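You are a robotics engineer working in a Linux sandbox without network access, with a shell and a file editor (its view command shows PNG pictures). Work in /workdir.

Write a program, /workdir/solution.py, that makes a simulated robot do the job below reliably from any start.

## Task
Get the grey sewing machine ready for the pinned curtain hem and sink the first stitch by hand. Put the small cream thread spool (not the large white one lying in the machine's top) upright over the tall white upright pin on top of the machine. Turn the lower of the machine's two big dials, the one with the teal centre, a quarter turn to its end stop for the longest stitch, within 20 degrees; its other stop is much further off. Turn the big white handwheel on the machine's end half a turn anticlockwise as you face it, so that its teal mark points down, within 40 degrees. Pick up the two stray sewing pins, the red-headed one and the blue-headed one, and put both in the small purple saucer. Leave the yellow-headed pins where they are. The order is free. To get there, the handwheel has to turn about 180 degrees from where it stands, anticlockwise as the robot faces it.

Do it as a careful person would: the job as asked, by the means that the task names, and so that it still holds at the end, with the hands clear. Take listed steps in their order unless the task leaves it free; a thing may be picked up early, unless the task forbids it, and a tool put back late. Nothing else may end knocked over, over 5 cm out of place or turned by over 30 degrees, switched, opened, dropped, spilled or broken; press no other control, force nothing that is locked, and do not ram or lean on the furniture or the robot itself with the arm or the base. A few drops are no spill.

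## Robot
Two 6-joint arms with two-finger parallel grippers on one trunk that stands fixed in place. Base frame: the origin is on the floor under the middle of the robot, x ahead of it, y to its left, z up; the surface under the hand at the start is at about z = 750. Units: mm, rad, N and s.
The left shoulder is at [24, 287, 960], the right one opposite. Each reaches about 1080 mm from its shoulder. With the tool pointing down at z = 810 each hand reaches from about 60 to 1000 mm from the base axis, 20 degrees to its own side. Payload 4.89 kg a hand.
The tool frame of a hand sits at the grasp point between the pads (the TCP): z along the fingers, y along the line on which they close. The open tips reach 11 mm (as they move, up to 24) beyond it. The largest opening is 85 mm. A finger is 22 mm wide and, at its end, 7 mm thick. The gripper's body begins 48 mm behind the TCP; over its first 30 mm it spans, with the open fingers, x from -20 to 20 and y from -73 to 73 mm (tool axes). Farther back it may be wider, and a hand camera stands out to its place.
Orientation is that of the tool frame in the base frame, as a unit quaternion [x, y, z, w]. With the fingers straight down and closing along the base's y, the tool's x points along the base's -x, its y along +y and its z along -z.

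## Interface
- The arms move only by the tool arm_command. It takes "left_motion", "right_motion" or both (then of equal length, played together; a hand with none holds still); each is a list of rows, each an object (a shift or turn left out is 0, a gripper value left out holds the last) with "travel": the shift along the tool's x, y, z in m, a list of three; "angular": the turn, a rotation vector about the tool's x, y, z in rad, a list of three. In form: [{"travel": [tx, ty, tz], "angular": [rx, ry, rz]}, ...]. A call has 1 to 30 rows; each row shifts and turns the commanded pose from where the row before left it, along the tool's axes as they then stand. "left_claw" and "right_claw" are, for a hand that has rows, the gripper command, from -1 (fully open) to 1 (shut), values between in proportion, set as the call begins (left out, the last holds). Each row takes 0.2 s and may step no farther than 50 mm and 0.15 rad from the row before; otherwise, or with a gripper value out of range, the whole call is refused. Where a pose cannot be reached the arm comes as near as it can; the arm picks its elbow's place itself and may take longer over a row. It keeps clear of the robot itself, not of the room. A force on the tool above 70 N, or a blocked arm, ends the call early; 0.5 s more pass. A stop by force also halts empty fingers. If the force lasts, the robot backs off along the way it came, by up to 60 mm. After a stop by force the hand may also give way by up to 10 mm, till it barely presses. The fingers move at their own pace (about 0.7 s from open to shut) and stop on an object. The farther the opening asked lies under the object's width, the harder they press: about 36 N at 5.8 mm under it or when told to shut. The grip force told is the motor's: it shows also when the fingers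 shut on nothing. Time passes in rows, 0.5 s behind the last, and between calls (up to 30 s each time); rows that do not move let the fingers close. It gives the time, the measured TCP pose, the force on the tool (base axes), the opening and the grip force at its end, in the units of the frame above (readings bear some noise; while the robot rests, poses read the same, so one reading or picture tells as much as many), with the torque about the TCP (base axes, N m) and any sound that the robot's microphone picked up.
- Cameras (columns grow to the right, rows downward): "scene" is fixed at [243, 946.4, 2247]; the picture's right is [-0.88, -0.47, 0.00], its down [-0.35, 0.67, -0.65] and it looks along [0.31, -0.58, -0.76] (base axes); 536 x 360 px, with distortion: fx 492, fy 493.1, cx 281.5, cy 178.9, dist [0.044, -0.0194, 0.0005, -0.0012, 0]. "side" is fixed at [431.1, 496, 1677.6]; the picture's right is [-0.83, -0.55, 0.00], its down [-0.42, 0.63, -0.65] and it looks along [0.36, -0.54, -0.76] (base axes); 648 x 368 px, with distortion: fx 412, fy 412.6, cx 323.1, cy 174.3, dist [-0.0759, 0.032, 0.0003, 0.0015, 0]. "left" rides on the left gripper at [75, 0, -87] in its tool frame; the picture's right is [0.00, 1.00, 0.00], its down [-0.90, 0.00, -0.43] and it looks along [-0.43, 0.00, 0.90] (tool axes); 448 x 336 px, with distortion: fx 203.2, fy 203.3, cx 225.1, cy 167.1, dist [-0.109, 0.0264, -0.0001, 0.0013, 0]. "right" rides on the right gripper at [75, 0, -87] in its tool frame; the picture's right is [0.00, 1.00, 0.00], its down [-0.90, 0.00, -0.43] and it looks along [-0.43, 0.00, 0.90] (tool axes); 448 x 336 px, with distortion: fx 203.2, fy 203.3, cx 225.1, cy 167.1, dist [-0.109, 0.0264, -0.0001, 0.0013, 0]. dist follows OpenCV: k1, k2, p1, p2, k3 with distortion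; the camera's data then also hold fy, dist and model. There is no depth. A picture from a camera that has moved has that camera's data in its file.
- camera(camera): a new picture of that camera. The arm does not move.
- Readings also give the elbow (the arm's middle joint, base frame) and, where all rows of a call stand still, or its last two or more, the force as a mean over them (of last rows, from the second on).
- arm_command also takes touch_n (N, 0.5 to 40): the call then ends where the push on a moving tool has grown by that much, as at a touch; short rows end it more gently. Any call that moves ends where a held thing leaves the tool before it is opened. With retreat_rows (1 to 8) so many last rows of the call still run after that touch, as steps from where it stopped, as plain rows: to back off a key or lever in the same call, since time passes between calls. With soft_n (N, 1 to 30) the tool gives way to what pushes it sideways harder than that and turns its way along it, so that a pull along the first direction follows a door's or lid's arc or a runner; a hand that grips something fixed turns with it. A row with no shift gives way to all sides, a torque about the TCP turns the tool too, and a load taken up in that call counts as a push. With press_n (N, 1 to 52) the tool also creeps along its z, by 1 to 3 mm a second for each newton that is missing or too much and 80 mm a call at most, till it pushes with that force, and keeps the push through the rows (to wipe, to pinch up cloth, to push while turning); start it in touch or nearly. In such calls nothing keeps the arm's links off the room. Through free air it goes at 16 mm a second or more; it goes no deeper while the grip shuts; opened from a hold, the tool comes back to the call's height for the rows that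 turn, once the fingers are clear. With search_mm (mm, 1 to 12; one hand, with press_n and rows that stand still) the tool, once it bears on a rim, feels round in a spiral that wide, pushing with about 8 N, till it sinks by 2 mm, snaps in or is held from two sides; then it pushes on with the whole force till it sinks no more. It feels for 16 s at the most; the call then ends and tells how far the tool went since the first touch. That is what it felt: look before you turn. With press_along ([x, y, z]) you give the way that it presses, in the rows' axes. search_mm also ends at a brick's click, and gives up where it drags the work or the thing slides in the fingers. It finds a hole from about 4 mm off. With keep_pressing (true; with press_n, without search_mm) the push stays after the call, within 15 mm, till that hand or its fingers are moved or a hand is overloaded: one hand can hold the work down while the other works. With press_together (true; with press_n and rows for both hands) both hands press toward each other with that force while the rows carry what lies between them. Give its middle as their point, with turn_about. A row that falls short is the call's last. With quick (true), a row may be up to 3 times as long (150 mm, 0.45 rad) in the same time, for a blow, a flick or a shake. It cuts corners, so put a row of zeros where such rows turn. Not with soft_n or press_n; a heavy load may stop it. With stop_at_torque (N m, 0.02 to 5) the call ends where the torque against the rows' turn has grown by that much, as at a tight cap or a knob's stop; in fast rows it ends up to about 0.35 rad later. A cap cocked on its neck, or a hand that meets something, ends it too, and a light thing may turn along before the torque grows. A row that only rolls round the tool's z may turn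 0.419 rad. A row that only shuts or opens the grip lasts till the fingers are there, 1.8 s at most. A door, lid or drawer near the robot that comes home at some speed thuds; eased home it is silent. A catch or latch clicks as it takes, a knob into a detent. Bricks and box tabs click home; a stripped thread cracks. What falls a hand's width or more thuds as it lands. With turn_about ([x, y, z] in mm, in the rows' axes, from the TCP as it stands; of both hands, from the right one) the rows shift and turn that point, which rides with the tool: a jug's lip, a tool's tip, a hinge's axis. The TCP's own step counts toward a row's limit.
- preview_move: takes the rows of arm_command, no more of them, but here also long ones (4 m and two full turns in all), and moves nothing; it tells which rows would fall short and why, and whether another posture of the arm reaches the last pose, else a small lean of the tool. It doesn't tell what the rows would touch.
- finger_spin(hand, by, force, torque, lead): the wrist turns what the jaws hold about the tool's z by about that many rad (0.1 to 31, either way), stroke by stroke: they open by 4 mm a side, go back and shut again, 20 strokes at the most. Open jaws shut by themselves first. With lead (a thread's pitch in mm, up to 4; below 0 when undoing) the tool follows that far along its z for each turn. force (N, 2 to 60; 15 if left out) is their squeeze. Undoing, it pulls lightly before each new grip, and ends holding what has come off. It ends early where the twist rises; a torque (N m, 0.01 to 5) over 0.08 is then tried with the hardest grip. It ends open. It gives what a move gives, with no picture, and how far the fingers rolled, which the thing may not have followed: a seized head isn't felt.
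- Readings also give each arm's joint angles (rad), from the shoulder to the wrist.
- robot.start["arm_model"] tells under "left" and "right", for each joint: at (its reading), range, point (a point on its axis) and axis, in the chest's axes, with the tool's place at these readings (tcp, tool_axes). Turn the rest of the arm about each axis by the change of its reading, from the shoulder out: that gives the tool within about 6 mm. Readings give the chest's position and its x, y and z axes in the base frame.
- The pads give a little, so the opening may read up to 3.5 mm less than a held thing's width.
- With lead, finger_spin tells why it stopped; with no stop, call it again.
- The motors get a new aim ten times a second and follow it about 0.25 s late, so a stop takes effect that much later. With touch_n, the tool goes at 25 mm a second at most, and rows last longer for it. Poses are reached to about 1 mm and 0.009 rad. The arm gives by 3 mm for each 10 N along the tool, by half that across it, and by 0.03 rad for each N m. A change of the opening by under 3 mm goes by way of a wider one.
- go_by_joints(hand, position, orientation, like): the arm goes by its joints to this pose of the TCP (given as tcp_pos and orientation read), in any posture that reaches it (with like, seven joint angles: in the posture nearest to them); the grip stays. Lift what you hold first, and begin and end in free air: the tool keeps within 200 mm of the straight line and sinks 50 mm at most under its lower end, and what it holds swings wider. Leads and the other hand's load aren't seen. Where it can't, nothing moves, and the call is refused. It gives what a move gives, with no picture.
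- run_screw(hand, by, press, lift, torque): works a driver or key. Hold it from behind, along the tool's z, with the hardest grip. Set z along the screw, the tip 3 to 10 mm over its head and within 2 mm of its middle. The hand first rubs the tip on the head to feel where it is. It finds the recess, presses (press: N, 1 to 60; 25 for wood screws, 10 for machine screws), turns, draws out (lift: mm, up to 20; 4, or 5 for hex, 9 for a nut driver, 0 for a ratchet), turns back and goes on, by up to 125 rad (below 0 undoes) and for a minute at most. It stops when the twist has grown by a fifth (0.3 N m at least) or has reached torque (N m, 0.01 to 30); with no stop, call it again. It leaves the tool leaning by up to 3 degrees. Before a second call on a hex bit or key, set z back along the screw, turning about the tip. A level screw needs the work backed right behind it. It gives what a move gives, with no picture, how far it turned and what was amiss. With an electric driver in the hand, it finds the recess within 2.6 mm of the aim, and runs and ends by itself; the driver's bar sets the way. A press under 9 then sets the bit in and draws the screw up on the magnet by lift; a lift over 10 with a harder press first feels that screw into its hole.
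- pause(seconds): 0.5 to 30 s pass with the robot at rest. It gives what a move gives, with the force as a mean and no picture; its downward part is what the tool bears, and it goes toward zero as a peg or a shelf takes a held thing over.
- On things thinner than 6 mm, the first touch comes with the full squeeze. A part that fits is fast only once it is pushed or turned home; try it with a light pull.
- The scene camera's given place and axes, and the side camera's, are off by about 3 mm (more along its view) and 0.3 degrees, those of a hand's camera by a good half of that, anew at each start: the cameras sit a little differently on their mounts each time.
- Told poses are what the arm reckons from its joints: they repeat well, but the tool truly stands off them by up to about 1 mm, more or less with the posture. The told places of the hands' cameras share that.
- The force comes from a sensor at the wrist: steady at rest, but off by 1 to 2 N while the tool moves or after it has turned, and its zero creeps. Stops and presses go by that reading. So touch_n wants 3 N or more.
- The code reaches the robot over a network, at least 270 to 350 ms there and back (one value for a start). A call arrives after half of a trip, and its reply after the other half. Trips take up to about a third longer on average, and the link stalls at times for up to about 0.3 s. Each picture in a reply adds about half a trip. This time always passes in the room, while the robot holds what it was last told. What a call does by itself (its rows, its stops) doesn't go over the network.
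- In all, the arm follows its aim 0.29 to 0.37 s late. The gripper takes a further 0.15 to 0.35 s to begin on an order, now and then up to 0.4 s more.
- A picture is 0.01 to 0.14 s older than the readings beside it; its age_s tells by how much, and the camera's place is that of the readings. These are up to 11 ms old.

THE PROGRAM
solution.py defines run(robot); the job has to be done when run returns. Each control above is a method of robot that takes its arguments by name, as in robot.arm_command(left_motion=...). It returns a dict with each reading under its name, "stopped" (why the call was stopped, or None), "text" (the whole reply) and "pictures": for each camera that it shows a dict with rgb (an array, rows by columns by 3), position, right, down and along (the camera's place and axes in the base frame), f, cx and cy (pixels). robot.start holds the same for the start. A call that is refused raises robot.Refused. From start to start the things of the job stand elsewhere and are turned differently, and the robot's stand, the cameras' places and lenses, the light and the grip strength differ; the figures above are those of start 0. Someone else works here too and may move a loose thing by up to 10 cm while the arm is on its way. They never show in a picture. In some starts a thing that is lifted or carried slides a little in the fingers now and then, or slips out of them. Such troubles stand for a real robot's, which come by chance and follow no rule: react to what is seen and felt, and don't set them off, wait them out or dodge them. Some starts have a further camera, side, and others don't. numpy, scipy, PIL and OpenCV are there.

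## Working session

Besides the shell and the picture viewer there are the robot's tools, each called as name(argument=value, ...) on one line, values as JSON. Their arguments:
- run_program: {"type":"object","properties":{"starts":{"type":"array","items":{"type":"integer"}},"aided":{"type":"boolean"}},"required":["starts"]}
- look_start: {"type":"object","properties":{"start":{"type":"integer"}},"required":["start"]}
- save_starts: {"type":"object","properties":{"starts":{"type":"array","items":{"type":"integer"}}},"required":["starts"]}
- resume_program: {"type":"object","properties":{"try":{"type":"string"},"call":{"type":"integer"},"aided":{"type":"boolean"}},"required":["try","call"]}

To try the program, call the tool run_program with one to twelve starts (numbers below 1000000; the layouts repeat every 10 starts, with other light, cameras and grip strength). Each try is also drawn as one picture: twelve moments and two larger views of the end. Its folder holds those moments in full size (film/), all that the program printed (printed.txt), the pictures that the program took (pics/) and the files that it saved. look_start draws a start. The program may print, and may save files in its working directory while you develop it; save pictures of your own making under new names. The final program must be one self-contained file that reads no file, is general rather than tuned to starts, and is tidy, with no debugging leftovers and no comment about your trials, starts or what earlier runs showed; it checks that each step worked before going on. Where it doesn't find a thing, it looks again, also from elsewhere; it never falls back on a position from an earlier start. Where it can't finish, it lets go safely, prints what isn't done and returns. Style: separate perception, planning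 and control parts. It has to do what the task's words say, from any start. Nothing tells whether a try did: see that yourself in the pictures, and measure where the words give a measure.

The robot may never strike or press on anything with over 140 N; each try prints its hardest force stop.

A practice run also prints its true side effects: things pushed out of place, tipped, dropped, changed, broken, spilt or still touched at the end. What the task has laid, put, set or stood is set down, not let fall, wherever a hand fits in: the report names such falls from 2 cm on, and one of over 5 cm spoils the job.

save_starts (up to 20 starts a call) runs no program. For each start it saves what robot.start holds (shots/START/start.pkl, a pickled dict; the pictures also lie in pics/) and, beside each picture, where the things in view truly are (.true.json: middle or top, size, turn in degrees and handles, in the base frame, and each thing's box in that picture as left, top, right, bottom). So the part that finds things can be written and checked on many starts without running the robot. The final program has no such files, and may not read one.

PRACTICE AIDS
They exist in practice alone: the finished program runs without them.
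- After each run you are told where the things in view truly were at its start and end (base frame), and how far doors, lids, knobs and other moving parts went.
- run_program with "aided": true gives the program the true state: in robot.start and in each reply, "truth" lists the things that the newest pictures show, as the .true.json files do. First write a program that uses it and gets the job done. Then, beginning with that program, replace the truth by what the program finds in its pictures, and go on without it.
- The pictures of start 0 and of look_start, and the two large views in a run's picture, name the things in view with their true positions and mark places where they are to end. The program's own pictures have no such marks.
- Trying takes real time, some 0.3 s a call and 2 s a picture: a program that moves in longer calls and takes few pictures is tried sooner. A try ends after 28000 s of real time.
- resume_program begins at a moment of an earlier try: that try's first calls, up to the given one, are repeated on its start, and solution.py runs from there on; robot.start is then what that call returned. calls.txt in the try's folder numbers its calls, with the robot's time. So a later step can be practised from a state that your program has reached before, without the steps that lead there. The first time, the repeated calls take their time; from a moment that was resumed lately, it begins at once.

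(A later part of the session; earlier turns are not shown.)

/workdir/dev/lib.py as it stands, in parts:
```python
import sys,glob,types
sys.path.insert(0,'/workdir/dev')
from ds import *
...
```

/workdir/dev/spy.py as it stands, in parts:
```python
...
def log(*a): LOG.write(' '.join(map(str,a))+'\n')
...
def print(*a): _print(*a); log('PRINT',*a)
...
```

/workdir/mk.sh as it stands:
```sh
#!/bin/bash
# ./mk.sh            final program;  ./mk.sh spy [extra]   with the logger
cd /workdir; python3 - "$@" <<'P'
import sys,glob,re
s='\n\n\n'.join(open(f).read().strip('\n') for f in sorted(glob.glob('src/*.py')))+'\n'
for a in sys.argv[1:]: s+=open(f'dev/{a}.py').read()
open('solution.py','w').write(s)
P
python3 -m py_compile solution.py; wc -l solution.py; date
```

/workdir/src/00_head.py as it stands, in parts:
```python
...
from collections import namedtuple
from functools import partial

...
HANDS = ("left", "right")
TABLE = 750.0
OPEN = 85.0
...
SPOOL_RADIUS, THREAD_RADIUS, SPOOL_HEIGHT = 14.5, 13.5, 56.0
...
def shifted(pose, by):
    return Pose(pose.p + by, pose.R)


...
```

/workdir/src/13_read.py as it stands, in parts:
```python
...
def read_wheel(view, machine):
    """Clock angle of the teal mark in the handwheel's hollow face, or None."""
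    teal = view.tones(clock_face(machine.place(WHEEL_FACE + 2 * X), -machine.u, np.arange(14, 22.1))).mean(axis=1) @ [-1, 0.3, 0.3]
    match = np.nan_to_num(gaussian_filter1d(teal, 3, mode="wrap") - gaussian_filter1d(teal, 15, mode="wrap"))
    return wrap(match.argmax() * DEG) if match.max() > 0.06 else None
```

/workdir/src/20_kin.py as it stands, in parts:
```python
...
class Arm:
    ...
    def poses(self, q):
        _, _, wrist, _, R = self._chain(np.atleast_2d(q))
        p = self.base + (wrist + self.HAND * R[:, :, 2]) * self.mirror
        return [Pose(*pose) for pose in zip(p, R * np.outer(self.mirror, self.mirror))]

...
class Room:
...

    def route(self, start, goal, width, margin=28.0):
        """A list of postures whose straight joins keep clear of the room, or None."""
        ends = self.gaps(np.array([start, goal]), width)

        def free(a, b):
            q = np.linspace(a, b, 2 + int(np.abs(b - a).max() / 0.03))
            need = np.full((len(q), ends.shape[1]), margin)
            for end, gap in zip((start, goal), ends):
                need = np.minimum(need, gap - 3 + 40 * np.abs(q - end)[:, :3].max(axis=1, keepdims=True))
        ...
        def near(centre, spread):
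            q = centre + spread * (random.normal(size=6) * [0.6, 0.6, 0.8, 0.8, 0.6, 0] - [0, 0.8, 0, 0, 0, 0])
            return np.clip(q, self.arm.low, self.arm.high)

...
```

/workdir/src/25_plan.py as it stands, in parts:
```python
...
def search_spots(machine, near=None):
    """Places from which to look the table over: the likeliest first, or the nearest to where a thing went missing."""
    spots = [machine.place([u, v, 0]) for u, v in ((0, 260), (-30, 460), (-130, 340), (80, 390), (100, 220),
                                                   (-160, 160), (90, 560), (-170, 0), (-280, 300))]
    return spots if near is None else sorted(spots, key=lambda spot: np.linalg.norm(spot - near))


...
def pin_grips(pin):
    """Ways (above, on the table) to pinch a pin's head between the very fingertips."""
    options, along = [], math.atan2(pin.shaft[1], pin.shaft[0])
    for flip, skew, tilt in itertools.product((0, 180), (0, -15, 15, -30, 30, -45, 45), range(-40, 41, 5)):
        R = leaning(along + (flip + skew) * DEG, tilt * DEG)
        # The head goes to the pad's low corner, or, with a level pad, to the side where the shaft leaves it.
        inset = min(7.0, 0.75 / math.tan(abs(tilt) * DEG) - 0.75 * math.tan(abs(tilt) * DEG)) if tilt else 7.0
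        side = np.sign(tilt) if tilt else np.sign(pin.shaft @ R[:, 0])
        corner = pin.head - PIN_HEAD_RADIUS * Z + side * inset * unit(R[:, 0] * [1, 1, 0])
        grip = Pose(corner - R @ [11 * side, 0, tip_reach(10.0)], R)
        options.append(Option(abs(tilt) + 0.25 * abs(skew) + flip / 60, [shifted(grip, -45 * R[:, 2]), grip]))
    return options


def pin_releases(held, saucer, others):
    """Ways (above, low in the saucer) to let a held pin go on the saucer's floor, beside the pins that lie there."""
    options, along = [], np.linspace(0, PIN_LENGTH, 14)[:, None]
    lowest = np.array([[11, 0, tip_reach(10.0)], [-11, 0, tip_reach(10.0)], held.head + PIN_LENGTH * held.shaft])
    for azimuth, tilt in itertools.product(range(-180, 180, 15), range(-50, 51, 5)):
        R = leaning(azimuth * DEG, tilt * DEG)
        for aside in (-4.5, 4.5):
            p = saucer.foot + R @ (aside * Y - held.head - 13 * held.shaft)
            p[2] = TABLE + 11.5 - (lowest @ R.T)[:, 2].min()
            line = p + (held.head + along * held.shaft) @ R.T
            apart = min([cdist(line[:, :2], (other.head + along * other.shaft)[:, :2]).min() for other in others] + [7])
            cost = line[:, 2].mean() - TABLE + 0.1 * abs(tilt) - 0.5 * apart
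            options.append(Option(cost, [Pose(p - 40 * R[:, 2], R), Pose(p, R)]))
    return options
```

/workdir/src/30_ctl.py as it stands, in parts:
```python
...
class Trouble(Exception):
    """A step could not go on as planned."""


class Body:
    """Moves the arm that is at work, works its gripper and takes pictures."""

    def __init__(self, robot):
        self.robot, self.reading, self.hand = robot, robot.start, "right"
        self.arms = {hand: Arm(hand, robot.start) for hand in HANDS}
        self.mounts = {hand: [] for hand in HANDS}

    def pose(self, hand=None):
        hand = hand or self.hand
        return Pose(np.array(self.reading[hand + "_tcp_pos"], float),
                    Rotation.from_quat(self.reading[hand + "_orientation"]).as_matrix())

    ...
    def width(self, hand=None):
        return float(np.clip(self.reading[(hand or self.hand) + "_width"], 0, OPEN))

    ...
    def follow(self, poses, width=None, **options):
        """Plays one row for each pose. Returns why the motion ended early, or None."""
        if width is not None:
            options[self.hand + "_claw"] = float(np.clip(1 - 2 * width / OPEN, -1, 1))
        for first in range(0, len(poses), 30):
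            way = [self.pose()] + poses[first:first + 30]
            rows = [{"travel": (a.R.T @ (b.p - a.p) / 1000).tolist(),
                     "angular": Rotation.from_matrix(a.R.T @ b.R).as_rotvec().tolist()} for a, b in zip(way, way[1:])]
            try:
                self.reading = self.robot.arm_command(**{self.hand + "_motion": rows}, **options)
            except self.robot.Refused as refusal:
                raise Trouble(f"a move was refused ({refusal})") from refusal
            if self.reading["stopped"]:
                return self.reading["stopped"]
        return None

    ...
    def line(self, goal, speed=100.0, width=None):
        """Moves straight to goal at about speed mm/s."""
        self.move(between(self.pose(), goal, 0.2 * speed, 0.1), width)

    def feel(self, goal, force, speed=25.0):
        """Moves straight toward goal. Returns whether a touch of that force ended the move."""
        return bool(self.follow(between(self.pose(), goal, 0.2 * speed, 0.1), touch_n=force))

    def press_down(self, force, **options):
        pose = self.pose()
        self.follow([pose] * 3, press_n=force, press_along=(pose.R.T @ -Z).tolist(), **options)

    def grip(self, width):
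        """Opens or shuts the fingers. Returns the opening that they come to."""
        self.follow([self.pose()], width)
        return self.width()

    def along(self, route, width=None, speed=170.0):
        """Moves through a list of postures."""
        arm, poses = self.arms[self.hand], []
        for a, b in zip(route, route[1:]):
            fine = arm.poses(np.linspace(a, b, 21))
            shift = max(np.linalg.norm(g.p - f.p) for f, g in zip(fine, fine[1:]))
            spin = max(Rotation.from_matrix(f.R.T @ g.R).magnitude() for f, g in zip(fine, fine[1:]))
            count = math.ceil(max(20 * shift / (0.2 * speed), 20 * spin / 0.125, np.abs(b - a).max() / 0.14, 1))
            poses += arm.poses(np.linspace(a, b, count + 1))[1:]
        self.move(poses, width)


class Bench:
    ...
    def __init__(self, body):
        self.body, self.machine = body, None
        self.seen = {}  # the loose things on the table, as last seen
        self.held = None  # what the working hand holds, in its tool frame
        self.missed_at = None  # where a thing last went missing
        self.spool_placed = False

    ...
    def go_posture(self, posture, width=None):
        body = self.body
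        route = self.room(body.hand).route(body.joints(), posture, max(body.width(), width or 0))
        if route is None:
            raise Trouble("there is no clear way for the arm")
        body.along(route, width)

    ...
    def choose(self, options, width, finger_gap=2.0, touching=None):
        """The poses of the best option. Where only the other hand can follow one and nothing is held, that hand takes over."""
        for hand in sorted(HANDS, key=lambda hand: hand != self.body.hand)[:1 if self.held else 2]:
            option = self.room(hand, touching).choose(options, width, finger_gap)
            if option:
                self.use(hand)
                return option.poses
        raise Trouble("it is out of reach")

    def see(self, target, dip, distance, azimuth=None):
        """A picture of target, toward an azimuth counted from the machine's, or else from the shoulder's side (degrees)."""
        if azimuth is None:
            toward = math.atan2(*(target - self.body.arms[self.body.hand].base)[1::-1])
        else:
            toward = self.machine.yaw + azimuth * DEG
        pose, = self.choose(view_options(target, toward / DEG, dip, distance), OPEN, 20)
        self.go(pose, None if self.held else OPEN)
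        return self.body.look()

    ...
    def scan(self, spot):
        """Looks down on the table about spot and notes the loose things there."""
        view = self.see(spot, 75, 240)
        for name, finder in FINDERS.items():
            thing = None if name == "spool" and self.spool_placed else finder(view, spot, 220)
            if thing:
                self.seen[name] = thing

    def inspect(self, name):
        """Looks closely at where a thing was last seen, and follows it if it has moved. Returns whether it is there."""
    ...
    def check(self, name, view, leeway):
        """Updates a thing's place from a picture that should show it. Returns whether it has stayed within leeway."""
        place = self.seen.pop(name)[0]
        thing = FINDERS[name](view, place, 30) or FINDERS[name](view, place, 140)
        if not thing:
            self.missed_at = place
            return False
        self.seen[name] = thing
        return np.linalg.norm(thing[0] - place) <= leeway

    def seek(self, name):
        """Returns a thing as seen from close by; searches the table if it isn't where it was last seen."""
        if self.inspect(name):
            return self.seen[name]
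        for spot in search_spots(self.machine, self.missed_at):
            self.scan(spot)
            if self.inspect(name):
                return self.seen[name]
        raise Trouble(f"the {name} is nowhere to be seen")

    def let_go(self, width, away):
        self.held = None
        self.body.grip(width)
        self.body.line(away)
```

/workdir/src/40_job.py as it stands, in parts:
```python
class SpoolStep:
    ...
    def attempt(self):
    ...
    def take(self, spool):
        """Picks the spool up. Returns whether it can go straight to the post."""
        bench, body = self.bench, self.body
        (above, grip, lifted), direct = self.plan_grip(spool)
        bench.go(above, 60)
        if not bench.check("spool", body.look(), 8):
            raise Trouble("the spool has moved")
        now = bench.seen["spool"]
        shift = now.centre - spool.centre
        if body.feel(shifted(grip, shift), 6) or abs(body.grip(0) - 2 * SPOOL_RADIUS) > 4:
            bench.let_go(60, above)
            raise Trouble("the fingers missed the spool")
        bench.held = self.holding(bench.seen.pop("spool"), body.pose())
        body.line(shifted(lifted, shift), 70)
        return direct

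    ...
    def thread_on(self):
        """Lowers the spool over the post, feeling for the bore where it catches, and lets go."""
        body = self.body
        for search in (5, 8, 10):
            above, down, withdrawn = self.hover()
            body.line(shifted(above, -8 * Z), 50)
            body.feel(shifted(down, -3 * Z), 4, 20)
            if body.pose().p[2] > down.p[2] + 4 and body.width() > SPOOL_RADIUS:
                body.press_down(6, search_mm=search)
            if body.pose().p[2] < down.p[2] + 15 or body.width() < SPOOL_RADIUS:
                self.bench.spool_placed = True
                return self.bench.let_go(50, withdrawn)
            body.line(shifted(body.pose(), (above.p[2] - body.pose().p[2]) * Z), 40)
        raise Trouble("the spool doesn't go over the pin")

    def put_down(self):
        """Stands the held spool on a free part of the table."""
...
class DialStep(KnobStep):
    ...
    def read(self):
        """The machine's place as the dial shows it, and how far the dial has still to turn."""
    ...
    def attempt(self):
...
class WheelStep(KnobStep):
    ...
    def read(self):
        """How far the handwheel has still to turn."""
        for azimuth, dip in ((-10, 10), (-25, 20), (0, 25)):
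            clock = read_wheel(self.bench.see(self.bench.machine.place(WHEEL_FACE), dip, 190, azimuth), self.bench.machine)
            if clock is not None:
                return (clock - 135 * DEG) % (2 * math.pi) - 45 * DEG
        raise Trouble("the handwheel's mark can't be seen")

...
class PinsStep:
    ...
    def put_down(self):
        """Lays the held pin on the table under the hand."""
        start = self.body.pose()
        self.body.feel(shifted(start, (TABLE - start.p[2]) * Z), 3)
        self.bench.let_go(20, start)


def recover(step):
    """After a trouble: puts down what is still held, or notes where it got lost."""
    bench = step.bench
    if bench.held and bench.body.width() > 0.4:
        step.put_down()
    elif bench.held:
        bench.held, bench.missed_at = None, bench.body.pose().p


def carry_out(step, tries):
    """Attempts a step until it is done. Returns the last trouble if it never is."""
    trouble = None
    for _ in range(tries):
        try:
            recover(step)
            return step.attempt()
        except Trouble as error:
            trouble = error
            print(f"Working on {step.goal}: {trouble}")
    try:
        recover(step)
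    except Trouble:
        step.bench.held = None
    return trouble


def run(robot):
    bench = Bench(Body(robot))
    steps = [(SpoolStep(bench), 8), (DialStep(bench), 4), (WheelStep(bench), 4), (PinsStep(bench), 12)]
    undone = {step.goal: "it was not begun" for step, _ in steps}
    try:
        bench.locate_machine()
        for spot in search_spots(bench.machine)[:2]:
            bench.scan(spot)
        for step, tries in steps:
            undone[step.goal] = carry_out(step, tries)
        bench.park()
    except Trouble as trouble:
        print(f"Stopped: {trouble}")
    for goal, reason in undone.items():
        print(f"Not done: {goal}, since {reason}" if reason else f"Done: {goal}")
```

```bash
cd /workdir && sed -e 's/\[(.spool.*//; s/\[(.aucer.*//; s/ T \[[^]]*\]//' runs/008_start0/log.txt | cut -c1-190 | sed -n '22,200p'
```

```text
8 19.7 use.park L 25 {'claw': -1.0} [311.9, 298.4, 1312.9] F [0.6, 0.0, -0.1] w 85.2 0.1  
9 25.9 seek.inspect.see.go R 26 {'claw': -1.0} [804.4, -13.2, 898.2] F [1.8, 0.9, -0.7] w 85.2 0.1  
# seek.inspect.see 10 
     find_mount  [76.07, -0.4, -88.47]
     spool  [[826.02, 1.28, 778.0], [0.0, 0.0, 1.0]]
11 29.0 take.go R 8 {'claw': -0.41} [789.1, -12.5, 850.0] F [1.7, 0.0, -0.3] w 60.4 0.1  
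# take 12 
     spool  [[825.32, 1.05, 778.0], [0.0, 0.0, 1.0]]
13 33.3 take.feel R 14 {'touch_n': 6} [821.9, -0.9, 790.8] F [-0.7, -0.1, -0.2] w 60.4 0.2  
14 35.8 take.grip R 1 {'claw': 1.0} [821.9, -0.9, 791.1] F [-0.9, -0.3, -0.2] w 28.8 36.3  
15 37.7 take.line R 4  [808.7, -4.6, 836.6] F [0.4, 0.1, -0.9] w 28.8 35.6  
16 42.7 thread_on.hover.go R 19  [816.6, -266.2, 1173.3] F [-5.7, -2.9, 1.8] w 28.8 35.7  
17 44.1 thread_on.hover.line R 2  [822.4, -278.5, 1151.3] F [-5.9, -3.6, 1.4] w 28.8 35.7  
# thread_on.hover 18 
     refit_machine  M(792.5 -240.5 750.0 -0.184)
     find_held_spool  [[2.12, 0.0, 14.46], [-0.51, 0.0, -0.86]]
19 46.3 thread_on.line R 1  [821.0, -276.3, 1144.3] F [-6.5, -4.1, 2.3] w 28.8 35.7  
20 50.2 thread_on.feel R 17 {'touch_n': 4} [820.8, -277.0, 1092.6] F [-0.1, 0.0, -0.9] w 28.8 35.4 STOP 15 (right hand): the force on the tool changed by as much as was asked 
21 69.9 thread_on.press_down R 3 {'press_n': 6, 'search_mm': 5} [819.5, -277.6, 1078.4] F [20.4, 3.4, 5.5] w 28.8 35.7  ['the right tool went since the first touch: [-1.2, -0.6, -0.4]']
22 72.7 thread_on.let_go.grip R 1 {'claw': -0.18} [819.7, -277.5, 1078.4] F [0.8, 0.9, -0.5] w 50.4 0.0  
23 74.4 thread_on.let_go.line R 4  [807.9, -244.7, 1133.2] F [0.4, 0.5, -0.1] w 50.4 0.1  
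#  24 
     spool_on_post  True
25 79.5 use.park R 18 {'claw': -1.0} [312.1, -301.2, 1312.3] F [4.4, 3.7, -2.5] w 85.2 0.0  
26 85.9 read.see.go L 26 {'claw': -1.0} [853.6, -121.4, 938.6] F [0.9, -3.0, 0.0] w 85.2 0.0  
# read.see 27 
     refit_machine  M(793.0 -242.1 750.4 -0.173)
     read_dial  -1.55
     plan_strokes  [0.52, 0.33, 0.54]
28 89.4 turn_by.go L 8 {'claw': -0.88} [880.8, -147.1, 887.3] F [-0.1, -3.9, -0.7] w 80.4 0.0  
29 91.6 turn_by.feel L 6 {'touch_n': 8} [874.3, -176.6, 886.9] F [0.9, -0.1, -0.3] w 80.4 0.1  
30 94.0 turn_by.grip L 1 {'claw': 1.0} [874.4, -176.5, 887.2] F [-0.6, 1.3, -0.5] w 70.0 36.0  
31 98.1 turn_by L 16 {'stop_at_torque': 0.5} [872.7, -176.2, 885.7] F [-3.7, 0.3, -0.1] w 70.0 35.4  
32 100.1 turn_by.grip L 1 {'claw': -0.84} [872.7, -176.2, 885.7] F [0.8, -0.9, -0.2] w 78.8 0.0  
33 102.9 turn_by L 9  [876.3, -176.7, 887.7] F [-0.4, 0.2, 0.3] w 78.8 0.0  
34 105.3 turn_by.grip L 1 {'claw': 1.0} [874.8, -176.4, 886.2] F [-6.5, 2.2, 0.6] w 70.0 35.9  
35 109.5 turn_by L 16 {'stop_at_torque': 0.5} [873.6, -176.0, 885.2] F [-6.3, 0.9, -1.2] w 70.0 35.8  
36 111.5 turn_by.grip L 1 {'claw': -0.84} [873.6, -175.9, 885.2] F [1.2, -1.8, -1.5] w 78.8 0.1  
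37 114.3 turn_by L 9  [876.8, -177.0, 889.4] F [-0.3, -0.2, -0.6] w 78.8 0.0  
38 116.6 turn_by.grip L 1 {'claw': 1.0} [874.7, -175.9, 887.1] F [-10.4, 4.6, -0.1] w 69.6 35.5  
39 120.3 turn_by L 16 {'stop_at_torque': 0.5} [873.4, -175.6, 886.3] F [1.6, 0.4, -1.1] w 69.6 34.4 STOP 15 (left hand): the torque grew by the amount asked 
40 121.9 turn_by.let_go.grip L 1 {'claw': -0.88} [873.4, -175.5, 886.3] F [0.8, -0.2, -0.7] w 80.0 0.1  
41 123.2 turn_by.let_go.line L 2  [878.2, -146.1, 886.4] F [-0.3, -0.3, -1.7] w 80.4 0.0  
42 127.2 read.see.go L 15 {'claw': -1.0} [855.2, -121.3, 938.2] F [-0.8, 1.2, -0.6] w 85.2 0.1  
# read.see 43 
     refit_machine  M(792.8 -241.2 750.2 -0.177)
     read_dial  0.0
44 132.1 read.see.go L 17 {'claw': -1.0} [698.2, -210.7, 1019.3] F [0.7, 1.9, -2.2] w 85.2 0.0  
# read.see 45 
     read_wheel  0.07
     plan_strokes  [0.0, 2.67, -3.21]
46 139.2 turn_by.go L 24 {'claw': -0.88} [739.2, -230.1, 976.5] F [2.7, 1.2, 1.9] w 80.4 0.1  
47 141.5 turn_by.feel L 7 {'touch_n': 8} [768.5, -236.9, 976.4] F [-0.4, 0.0, -0.4] w 80.0 0.0  
48 144.1 turn_by.grip L 1 {'claw': 1.0} [768.7, -236.8, 976.3] F [-0.2, 1.1, -0.5] w 69.6 36.4  
49 151.2 turn_by L 30 {'stop_at_torque': 1.0} [768.7, -237.0, 975.9] F [-5.0, -5.3, -5.8] w 69.6 35.3  
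50 152.4 turn_by L 1 {'stop_at_torque': 1.0} [768.8, -237.0, 975.9] F [1.6, -6.1, 0.4] w 69.6 36.0  
51 154.4 turn_by.let_go.grip L 1 {'claw': -0.88} [768.9, -236.9, 976.1] F [-1.0, 0.5, 0.3] w 80.4 0.1  
52 155.8 turn_by.let_go.line L 2  [739.4, -230.4, 976.6] F [0.9, 0.7, 0.0] w 80.4 0.1  
53 159.4 read.see.go L 12 {'claw': -1.0} [699.3, -210.4, 1019.6] F [-0.1, -0.1, 2.6] w 85.2 0.1  
# read.see 54 
     read_wheel  2.98
55 163.0 missing.seek.inspect.see.go L 11 {'claw': -1.0} [729.5, 45.7, 811.2] F [-1.3, 2.5, 5.8] w 85.2 0.0  
# missing.seek.inspect.see 56 
     saucer  [[726.47, 45.79, 750.0]]
# missing 57 
     find_pin_in_saucer red None
     find_pin_in_saucer blue None
58 166.2 take.seek.inspect.see.go L 6 {'claw': -1.0} [789.8, 236.3, 813.2] F [-1.0, 2.8, 4.1] w 85.2 0.1  
# take.seek.inspect.see 59 
     red pin  [[786.73, 236.76, 752.0], [0.75, -0.66, -0.0]]
60 168.4 take.go L 4 {'claw': 0.53} [783.8, 238.4, 820.2] F [-1.6, 2.4, 5.0] w 19.6 0.0  
# take 61 
     red pin  [[786.76, 236.29, 752.0], [0.75, -0.66, -0.0]]
62 170.3 take.line L 2  [783.5, 239.3, 780.3] F [-0.6, 2.3, 5.1] w 19.6 0.1  
63 173.0 take.feel L 10 {'touch_n': 3} [783.7, 239.5, 774.1] F [-0.6, -0.1, 0.7] w 19.6 0.2 STOP 9 (left hand): the force on the tool changed by as much as was asked 
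64 174.2 take.line L 1  [783.7, 239.5, 774.2] F [-0.8, -0.3, 0.6] w 19.6 0.1  
65 175.8 take.grip L 1 {'claw': 1.0} [783.7, 239.5, 774.3] F [-0.7, -0.2, 1.0] w 3.6 31.6  
66 177.6 take.line L 4  [784.2, 239.9, 819.1] F [-0.5, -0.1, 0.0] w 3.6 31.3  
67 179.8 lay_in_saucer.go L 6  [715.1, 53.5, 826.4] F [-0.4, 1.3, -0.2] w 0.0 29.3  
# lay_in_saucer 68 
     saucer  [[726.25, 45.7, 750.0]]
69 181.4 lay_in_saucer.feel L 8 {'touch_n': 3} [715.0, 53.3, 826.9] F [-0.3, 0.4, -0.3] w 0.0 28.7 STOP 1 (left hand): the held thing left the tool 
70 182.9 lay_in_saucer.let_go.grip L 1 {'claw': 0.74} [715.0, 53.4, 826.9] F [-0.3, 0.3, -0.2] w 10.8 0.0  
71 184.0 lay_in_saucer.let_go.line L 1  [716.0, 53.8, 826.8] F [0.2, 0.0, -0.4] w 10.8 0.1  
72 186.4 take.seek.inspect.see.go L 4 {'claw': -1.0} [776.7, 164.1, 813.3] F [-0.2, -0.5, 0.1] w 85.2 0.1  
# take.seek.inspect.see 73 
     blue pin  [[774.43, 164.46, 752.0], [-0.63, 0.78, -0.0]]
74 192.1 take.go L 21 {'claw': 0.53} [776.3, 161.8, 820.5] F [0.0, 1.1, -3.7] w 19.6 0.0  
# take 75 
     blue pin  [[774.15, 164.31, 752.0], [-0.64, 0.77, -0.0]]
76 194.1 take.line L 3  [777.0, 161.0, 780.2] F [0.6, 2.0, -3.1] w 19.6 0.1  
77 196.9 take.feel L 10 {'touch_n': 3} [776.8, 160.7, 773.9] F [0.2, 0.4, -0.7] w 19.6 0.1 STOP 10 (left hand): the force on the tool changed by as much as was asked 
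78 198.1 take.line L 1  [776.8, 160.7, 773.9] F [-0.1, 0.0, -0.6] w 19.6 0.1  
79 199.7 take.grip L 1 {'claw': 1.0} [776.8, 160.7, 774.0] F [-0.4, 0.0, -0.6] w 3.6 31.5  
80 201.5 take.line L 4  [776.6, 161.3, 819.8] F [-0.6, 0.2, -0.7] w 3.6 31.5  
81 206.8 lay_in_saucer.go L 21  [713.2, 45.1, 827.3] F [0.1, -2.0, 2.8] w 3.6 31.4  
# lay_in_saucer 82 
     saucer  [[726.49, 45.62, 750.0]]
83 210.0 lay_in_saucer.feel L 9 {'touch_n': 3} [710.8, 46.0, 787.0] F [-0.2, 0.2, -0.7] w 3.6 31.2  
84 211.9 lay_in_saucer.let_go.grip L 1 {'claw': 0.74} [710.8, 46.0, 786.9] F [-0.2, 0.4, -0.4] w 10.8 0.0  
85 213.4 lay_in_saucer.let_go.line L 3  [713.6, 45.3, 826.7] F [-0.8, 0.1, -0.5] w 10.8 0.1  
86 215.7 missing.seek.inspect.see.go L 3 {'claw': -1.0} [728.1, 44.2, 811.4] F [-0.1, -0.8, -0.3] w 85.2 0.1  
# missing.seek.inspect.see 87 
     saucer  [[726.93, 46.2, 750.0]]
# missing 88 
     find_pin_in_saucer red None
     find_pin_in_saucer blue [[712.55, 45.92, 756.0], [0.97, -0.26, -0.0]]
89 218.8 missing.lambda.see.go L 6 {'claw': -1.0} [747.7, 34.4, 816.9] F [-0.7, 0.5, 1.1] w 85.2 0.0  
# missing.lambda.see 90 
     find_pin_in_saucer red None
     find_pin_in_saucer blue [[712.51, 45.76, 756.0], [0.96, -0.28, -0.0]]
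PRINT Working on both stray pins in the saucer: not seen in the saucer: red
91 221.5 missing.seek.inspect.see.go L 6 {'claw': -1.0} [729.4, 45.3, 810.6] F [-0.1, -0.2, -0.2] w 85.2 0.1  
# missing.seek.inspect.see 92 
     saucer  [[726.61, 46.08, 750.0]]
# missing 93 
     find_pin_in_saucer red None
     find_pin_in_saucer blue [[712.18, 45.88, 756.0], [0.97, -0.26, -0.0]]
94 224.2 take.seek.scan.see.go L 4 {'claw': -1.0} [815.6, 26.5, 879.9] F [-0.4, -0.6, -0.4] w 85.2 0.0  
# take.seek.scan.see 95 
     saucer  [[726.86, 45.28, 750.0]]
     red pin  [[745.18, 115.15, 752.0], [0.19, -0.98, -0.0]]
     blue pin  [[711.34, 44.74, 752.0], [0.97, -0.26, -0.0]]
96 226.9 take.seek.inspect.see.go L 5 {'claw': -1.0} [748.0, 114.3, 814.1] F [-0.6, -0.3, -0.1] w 85.2 0.1  
# take.seek.inspect.see 97 
     red pin  [[745.65, 115.75, 752.0], [0.92, -0.39, -0.0]]
98 229.2 take.go L 1 {'claw': 0.53} [741.6, 117.1, 819.4] F [-0.3, -0.3, -0.7] w 19.6 0.0  
# take 99 
     red pin  [[745.69, 115.38, 752.0], [0.93, -0.37, -0.0]]
100 231.2 take.line L 2  [741.8, 117.1, 780.5] F [0.2, 0.0, -0.7] w 19.6 0.1  
101 233.9 take.feel L 11 {'touch_n': 3} [741.9, 117.1, 773.9] F [-0.3, 0.1, 1.0] w 19.6 0.1 STOP 9 (left hand): the force on the tool changed by as much as was asked 
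102 235.0 take.line L 1  [742.0, 117.1, 773.9] F [-0.4, 0.2, 0.5] w 19.6 0.2  
103 236.7 take.grip L 1 {'claw': 1.0} [742.0, 117.0, 774.1] F [0.4, -0.4, 1.1] w 3.6 31.3  
104 238.5 take.line L 4  [742.2, 117.7, 819.6] F [-0.5, -0.5, -0.4] w 3.6 31.1  
105 240.1 lay_in_saucer.go L 3  [717.1, 52.2, 827.4] F [-0.2, 0.0, 0.0] w 3.6 31.0  
# lay_in_saucer 106 
     saucer  [[726.35, 45.72, 750.0]]
107 243.6 lay_in_saucer.feel L 9 {'touch_n': 3} [713.5, 54.2, 787.5] F [-0.1, 0.2, 0.6] w 3.6 31.1  
108 245.2 lay_in_saucer.let_go.grip L 1 {'claw': 0.74} [713.5, 54.2, 787.6] F [0.0, 0.3, 0.6] w 10.8 0.1  
109 246.6 lay_in_saucer.let_go.line L 2  [716.5, 52.7, 826.3] F [0.4, 0.5, 0.4] w 10.8 0.1  
110 248.8 missing.seek.inspect.see.go L 3 {'claw': -1.0} [728.0, 44.8, 811.7] F [0.3, -0.2, 0.6] w 85.2 0.1  
# missing.seek.inspect.see 111 
     saucer  [[726.73, 45.85, 750.0]]
# missing 112 
     find_pin_in_saucer red [[715.51, 53.93, 756.0], [0.97, -0.26, -0.0]]
     find_pin_in_saucer blue [[712.35, 45.5, 756.0], [0.97, -0.26, -0.0]]
113 255.8 park L 25 {'claw': -1.0} [311.4, 301.6, 1310.9] F [0.4, 0.8, -0.4] w 85.2 0.0  
PRINT Done: the spool on its pin
PRINT Done: the stitch length dial at its stop
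PRINT Done: the handwheel's mark pointing down
PRINT Done: both stray pins in the saucer
```

```bash
cd /workdir && cat > dev/ed.py <<'E'
import os; os.chdir('/workdir')
def sub(f,a,b,n=None):
    f='src/'+[x for x in os.listdir('src') if x.startswith(str(f))][0]
    s=open(f).read(); assert a in s,(f,a); assert n or s.count(a)==1,(f,a,s.count(a)); open(f,'w').write(s.replace(a,b))
E
python3 - <<'E'
import sys; sys.path.insert(0,'/workdir/dev')
from ed import sub
sub(13,'WHEEL_FACE + 2 * X','WHEEL_FACE')
sub(30,'''    """A step could not go on as planned."""
''','''    """A step could not go on as planned."""


class OutOfReach(Trouble):
    """No arm can get there."""
''')
sub(30,'''        self.held = None  # what the working hand holds, in its tool frame
''','')
sub(30,'''        self.mounts = {hand: [] for hand in HANDS}
''','''        self.mounts = {hand: [] for hand in HANDS}
        self.held = None  # the loose thing in the working hand, in its tool frame
        self.held_at = None  # where the hand was when it last surely had it
''')
sub(30,'''            if self.reading["stopped"]:
                return''','''            if self.held and self.width() < 0.4:
                self.held, self.lost_at = None, way[len(way) // 2].p if not self.reading["stopped"] else self.pose().p
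                raise Trouble("it slipped from the fingers")
            if self.reading["stopped"]:
                return''')
sub(30,"self.held_at = None  # where the hand was when it last surely had it","self.lost_at = None  # about where a thing last went missing")
sub(30,"        self.missed_at = None  # where a thing last went missing\n","")
sub(30,'1 if self.held else 2','1 if self.body.held else 2')
sub(30,'None if self.held else OPEN','None if self.body.held else OPEN')
sub(30,'self.missed_at = place','self.body.lost_at = place')
sub(30,'raise Trouble("it is out of reach")','raise OutOfReach("it is out of reach")')
sub(30,'raise Trouble("there is no clear','raise OutOfReach("there is no clear')
sub(30,'''        for spot in search_spots(self.machine, self.missed_at):
            self.scan(spot)
            if self.inspect(name):
                return self.seen[name]
''','''        for spot in search_spots(self.machine, self.body.lost_at):
            with suppress(OutOfReach):
                self.scan(spot)
                if self.inspect(name):
                    return self.seen[name]
''')
sub(30,'''
    def let_go(self, width, away):
        self.held = None
        self.body.grip(width)
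        self.body.line(away)
''','')
sub(30,'''    def along(self''','''    def let_go(self, width, away):
        self.held = None
        self.grip(width)
        self.line(away)

    def along(self''')
sub(30,'''max(body.width(), width or 0))''','''max(body.width(), width or 0), 15 if isinstance(body.held, Pin) else 28)''')
sub(20,'width, margin=28.0','width, margin')
sub('00','from functools','from contextlib import suppress\nfrom functools')
sub(25,'''    return spots if near is None else sorted(spots, key=lambda spot: np.linalg.norm(spot - near))''','''    if near is None:
        return spots
    return [np.append(near[:2], TABLE)] + sorted(spots, key=lambda spot: np.linalg.norm(spot - near))''')
sub(25,'-45 * R[:, 2]), grip]','-36 * R[:, 2]), grip]')
sub(25,'p - 40 * R','p - 26 * R')
sub(40,'self.bench.let_go','body.let_go',9); sub(40,'bench.let_go','body.let_go',9); sub(40,'step.bench.held','step.body.held'); sub(40,'bench.held','body.held',9)
sub(40,'''        start = self.body.pose()
        self.body.feel(shifted(start, (TABLE - start.p[2]) * Z), 3)
        body''','''        start = self.body.pose()
        self.body.feel(shifted(start, (TABLE - start.p[2]) * Z), 3)
        self.body''')
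sub(40,'''            if body.pose().p[2] > down.p[2] + 4 and body.width() > SPOOL_RADIUS:
                body.press_down(6, search_mm=search)
            if body.pose().p[2] < down.p[2] + 15 or body.width() < SPOOL_RADIUS:
''','''            if body.pose().p[2] > down.p[2] + 48:
                body.press_down(6, search_mm=search)
            for _ in range(3):
                if 4 < body.pose().p[2] - down.p[2] <= 48:
                    body.press_down(6, soft_n=2)
            if body.pose().p[2] < down.p[2] + 18:
''')
s=open('src/40_job.py').read()
i=s.index('def recover'); j=s.index('def run(')
s=s[:i]+'''def carry_out(step, tries):
    """Attempts a step until it is done, each time with empty hands. Returns the last trouble if it never is."""
    trouble = None
    for _ in range(tries):
        try:
            return step.attempt()
        except Trouble as error:
            trouble = error
            print(f"Working on {step.goal}: {trouble}")
        if step.body.held:
            with suppress(Trouble):
                step.put_down()
    return trouble


'''+s[j:]
open('src/40_job.py','w').write(s)
E
cat > dev/drop.py <<'E'
# practice only: lets the spool go during its first carry, then runs the spool step alone
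_move=Body.move; _st={'n':0}
def move(self,poses,width=None):
    if isinstance(self.held,Spool) and len(poses)>8 and _st['n']==0:
        _st['n']=1; rng=np.random.default_rng(int(self.robot.start['left_tcp_pos'][0]*10))
        k=1+int(rng.uniform(0,.6)*len(poses)); _move(self,poses[:k]); log('DROP',self.pose().p)
        self.held=None; self.lost_at=self.pose().p; self.follow(poses[k:k+5],45); raise Trouble('dropped on purpose')
    return _move(self,poses,width)
Body.move=move
for _c in(DialStep,WheelStep,PinsStep): _c.attempt=lambda s:None
E
./mk.sh spy drop; sed -e 's/\[(.spool.*//; s/\[(.aucer.*//; s/ T \[[^]]*\]//' runs/008_start4/log.txt | cut -c1-170 | sed -n '22,82p' | grep -v '^#'
```

```text
1442 solution.py
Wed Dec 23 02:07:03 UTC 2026
8 21.1 use.park L 25 {'claw': -1.0} [312.4, 297.6, 1314.0] F [0.9, 0.1, 0.3] w 85.2 0.1  
9 28.2 seek.inspect.see.go R 30 {'claw': -1.0} [848.5, 140.7, 909.0] F [-1.0, 0.1, 1.0] w 85.2 0.0  
10 29.5 seek.inspect.see.go R 1 {'claw': -1.0} [846.8, 160.9, 880.7] F [-0.8, -0.3, 0.7] w 85.2 0.1  
     find_mount  [74.42, 2.3, -86.14]
     spool  [[900.93, 200.7, 778.0], [0.0, 0.0, 1.0]]
12 31.8 take.go R 4 {'claw': -0.41} [866.2, 171.5, 846.7] F [-0.9, 0.9, 0.8] w 60.5 0.1  
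     spool  None
     spool  [[938.48, 288.28, 778.0], [0.0, 0.0, 1.0]]
PRINT Working on the spool on its pin: the spool has moved
14 33.9 seek.inspect.see.go R 2 {'claw': -1.0} [838.0, 206.6, 889.9] F [-0.5, 0.6, 0.6] w 85.2 0.0  
     find_mount  [74.67, 2.1, -86.16]
     spool  [[936.54, 285.28, 778.0], [0.0, 0.0, 1.0]]
16 41.5 take.plan_grip.choose.use.park R 30 {'claw': -1.0} [310.8, -299.0, 1310.9] F [-0.1, 0.8, 0.7] w 85.2 0.1  
17 47.7 take.go L 26 {'claw': -0.41} [896.8, 284.4, 851.2] F [-0.3, 0.2, 0.1] w 60.5 0.0  
     spool  [[937.91, 286.33, 778.0], [0.0, 0.0, 1.0]]
19 52.2 take.feel L 15 {'touch_n': 6} [934.7, 286.0, 789.5] F [0.4, -0.1, 0.1] w 60.5 0.0  
20 54.0 take.grip L 1 {'claw': 1.0} [934.7, 286.0, 789.6] F [0.8, -0.1, -0.9] w 28.3 30.0  
21 55.7 take.line L 4  [921.1, 286.9, 836.2] F [0.4, -0.2, -1.0] w 28.3 29.7  
22 58.7 put_down.go L 10  [819.2, -19.6, 831.4] F [0.6, 0.1, -0.8] w 28.3 29.4  
23 60.1 put_down.line L 2  [829.5, -24.1, 810.0] F [-0.4, -0.7, -0.5] w 28.3 29.6  
24 62.9 put_down.feel L 9 {'touch_n': 4} [830.7, -23.3, 789.4] F [0.5, 1.2, 0.6] w 28.3 29.7 STOP 9 (left hand): the force on the tool changed by as much as was asked 
25 64.4 put_down.let_go.grip L 1 {'claw': -0.41} [830.7, -23.3, 789.4] F [0.4, 0.8, 0.2] w 60.5 0.2  
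26 66.2 put_down.let_go.line L 4  [799.3, -12.9, 845.5] F [0.2, 0.8, -0.2] w 60.5 0.0  
PRINT Working on the spool on its pin: the spool had to be stood where the other grip is possible
27 72.1 use.park L 25 {'claw': -1.0} [313.8, 296.9, 1316.2] F [1.6, -0.2, -0.3] w 85.2 0.0  
28 78.6 seek.inspect.see.go R 27 {'claw': -1.0} [808.9, -37.4, 898.3] F [-0.2, 0.0, 0.3] w 85.2 0.1  
     find_mount  [74.73, 2.07, -86.2]
     spool  [[832.32, -24.05, 778.0], [0.0, 0.0, 1.0]]
30 81.8 take.go R 8 {'claw': -0.41} [793.4, -30.4, 850.4] F [-0.6, 1.5, 0.7] w 60.5 0.0  
     spool  [[832.1, -23.72, 778.0], [0.0, 0.0, 1.0]]
32 86.1 take.feel R 14 {'touch_n': 6} [828.1, -24.6, 789.5] F [-0.3, 0.0, -0.1] w 60.5 0.0  
33 88.4 take.grip R 1 {'claw': 1.0} [828.0, -24.6, 789.4] F [0.0, 0.3, -0.4] w 28.9 30.0  
34 90.2 take.line R 4  [815.3, -26.7, 836.6] F [-0.2, -0.2, -0.7] w 28.9 29.9  
35 95.1 thread_on.hover.go R 19  [814.3, -267.2, 1170.9] F [-0.1, 0.8, -0.1] w 28.9 30.1  
36 96.5 thread_on.hover.line R 2  [818.7, -278.1, 1149.2] F [-0.8, 0.7, 0.0] w 28.9 30.1  
     refit_machine  M(791.5 -240.1 750.0 -0.189)
     find_held_spool  [[1.48, 0.0, 12.57], [-0.5, 0.0, -0.86]]
38 98.5 thread_on.line R 1  [820.8, -276.5, 1142.0] F [-0.1, 0.6, -0.2] w 28.9 30.0  
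39 101.9 thread_on.feel R 17 {'touch_n': 4} [820.3, -277.0, 1101.9] F [0.3, -0.4, -0.7] w 28.9 29.4 STOP 12 (right hand): the force on the tool changed by as much as was 
40 123.5 thread_on.press_down R 3 {'press_n': 6, 'search_mm': 5} [821.4, -277.2, 1076.9] F [-9.4, -0.3, 2.3] w 28.9 30.4  ['the right tool went since the first touch: [1.
41 125.7 thread_on.let_go.grip R 1 {'claw': -0.18} [821.8, -277.0, 1076.9] F [0.0, -0.5, -0.2] w 50.4 0.0  
42 127.4 thread_on.let_go.line R 4  [813.1, -245.0, 1132.5] F [-0.3, -0.4, -0.8] w 50.4 0.1  
     spool_on_post  True
44 132.5 use.park R 18 {'claw': -1.0} [311.9, -295.9, 1311.9] F [0.6, -1.8, -0.7] w 85.2 0.1  
45 138.7 read.see.go L 26 {'claw': -1.0} [854.5, -121.9, 938.5] F [-1.0, -0.3, 0.1] w 85.2 0.1  
     refit_machine  M(792.1 -243.0 750.6 -0.177)
     read_dial  -1.55
     plan_strokes  [0.52, 0.33, 0.54]
47 142.0 turn_by.go L 8 {'claw': -0.88} [878.9, -147.6, 887.2] F [-1.4, 0.5, 0.3] w 80.3 0.0  
48 144.3 turn_by.feel L 7 {'touch_n': 8} [875.1, -178.2, 886.7] F [0.5, -0.3, -0.3] w 80.3 0.0  
49 146.6 turn_by.grip L 1 {'claw': 1.0} [874.8, -177.8, 886.0] F [-0.4, -0.4, 0.1] w 69.9 29.4  
50 150.7 turn_by L 16 {'stop_at_torque': 0.5} [873.6, -177.5, 885.2] F [-0.5, 1.9, -5.4] w 69.9 29.7  
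```

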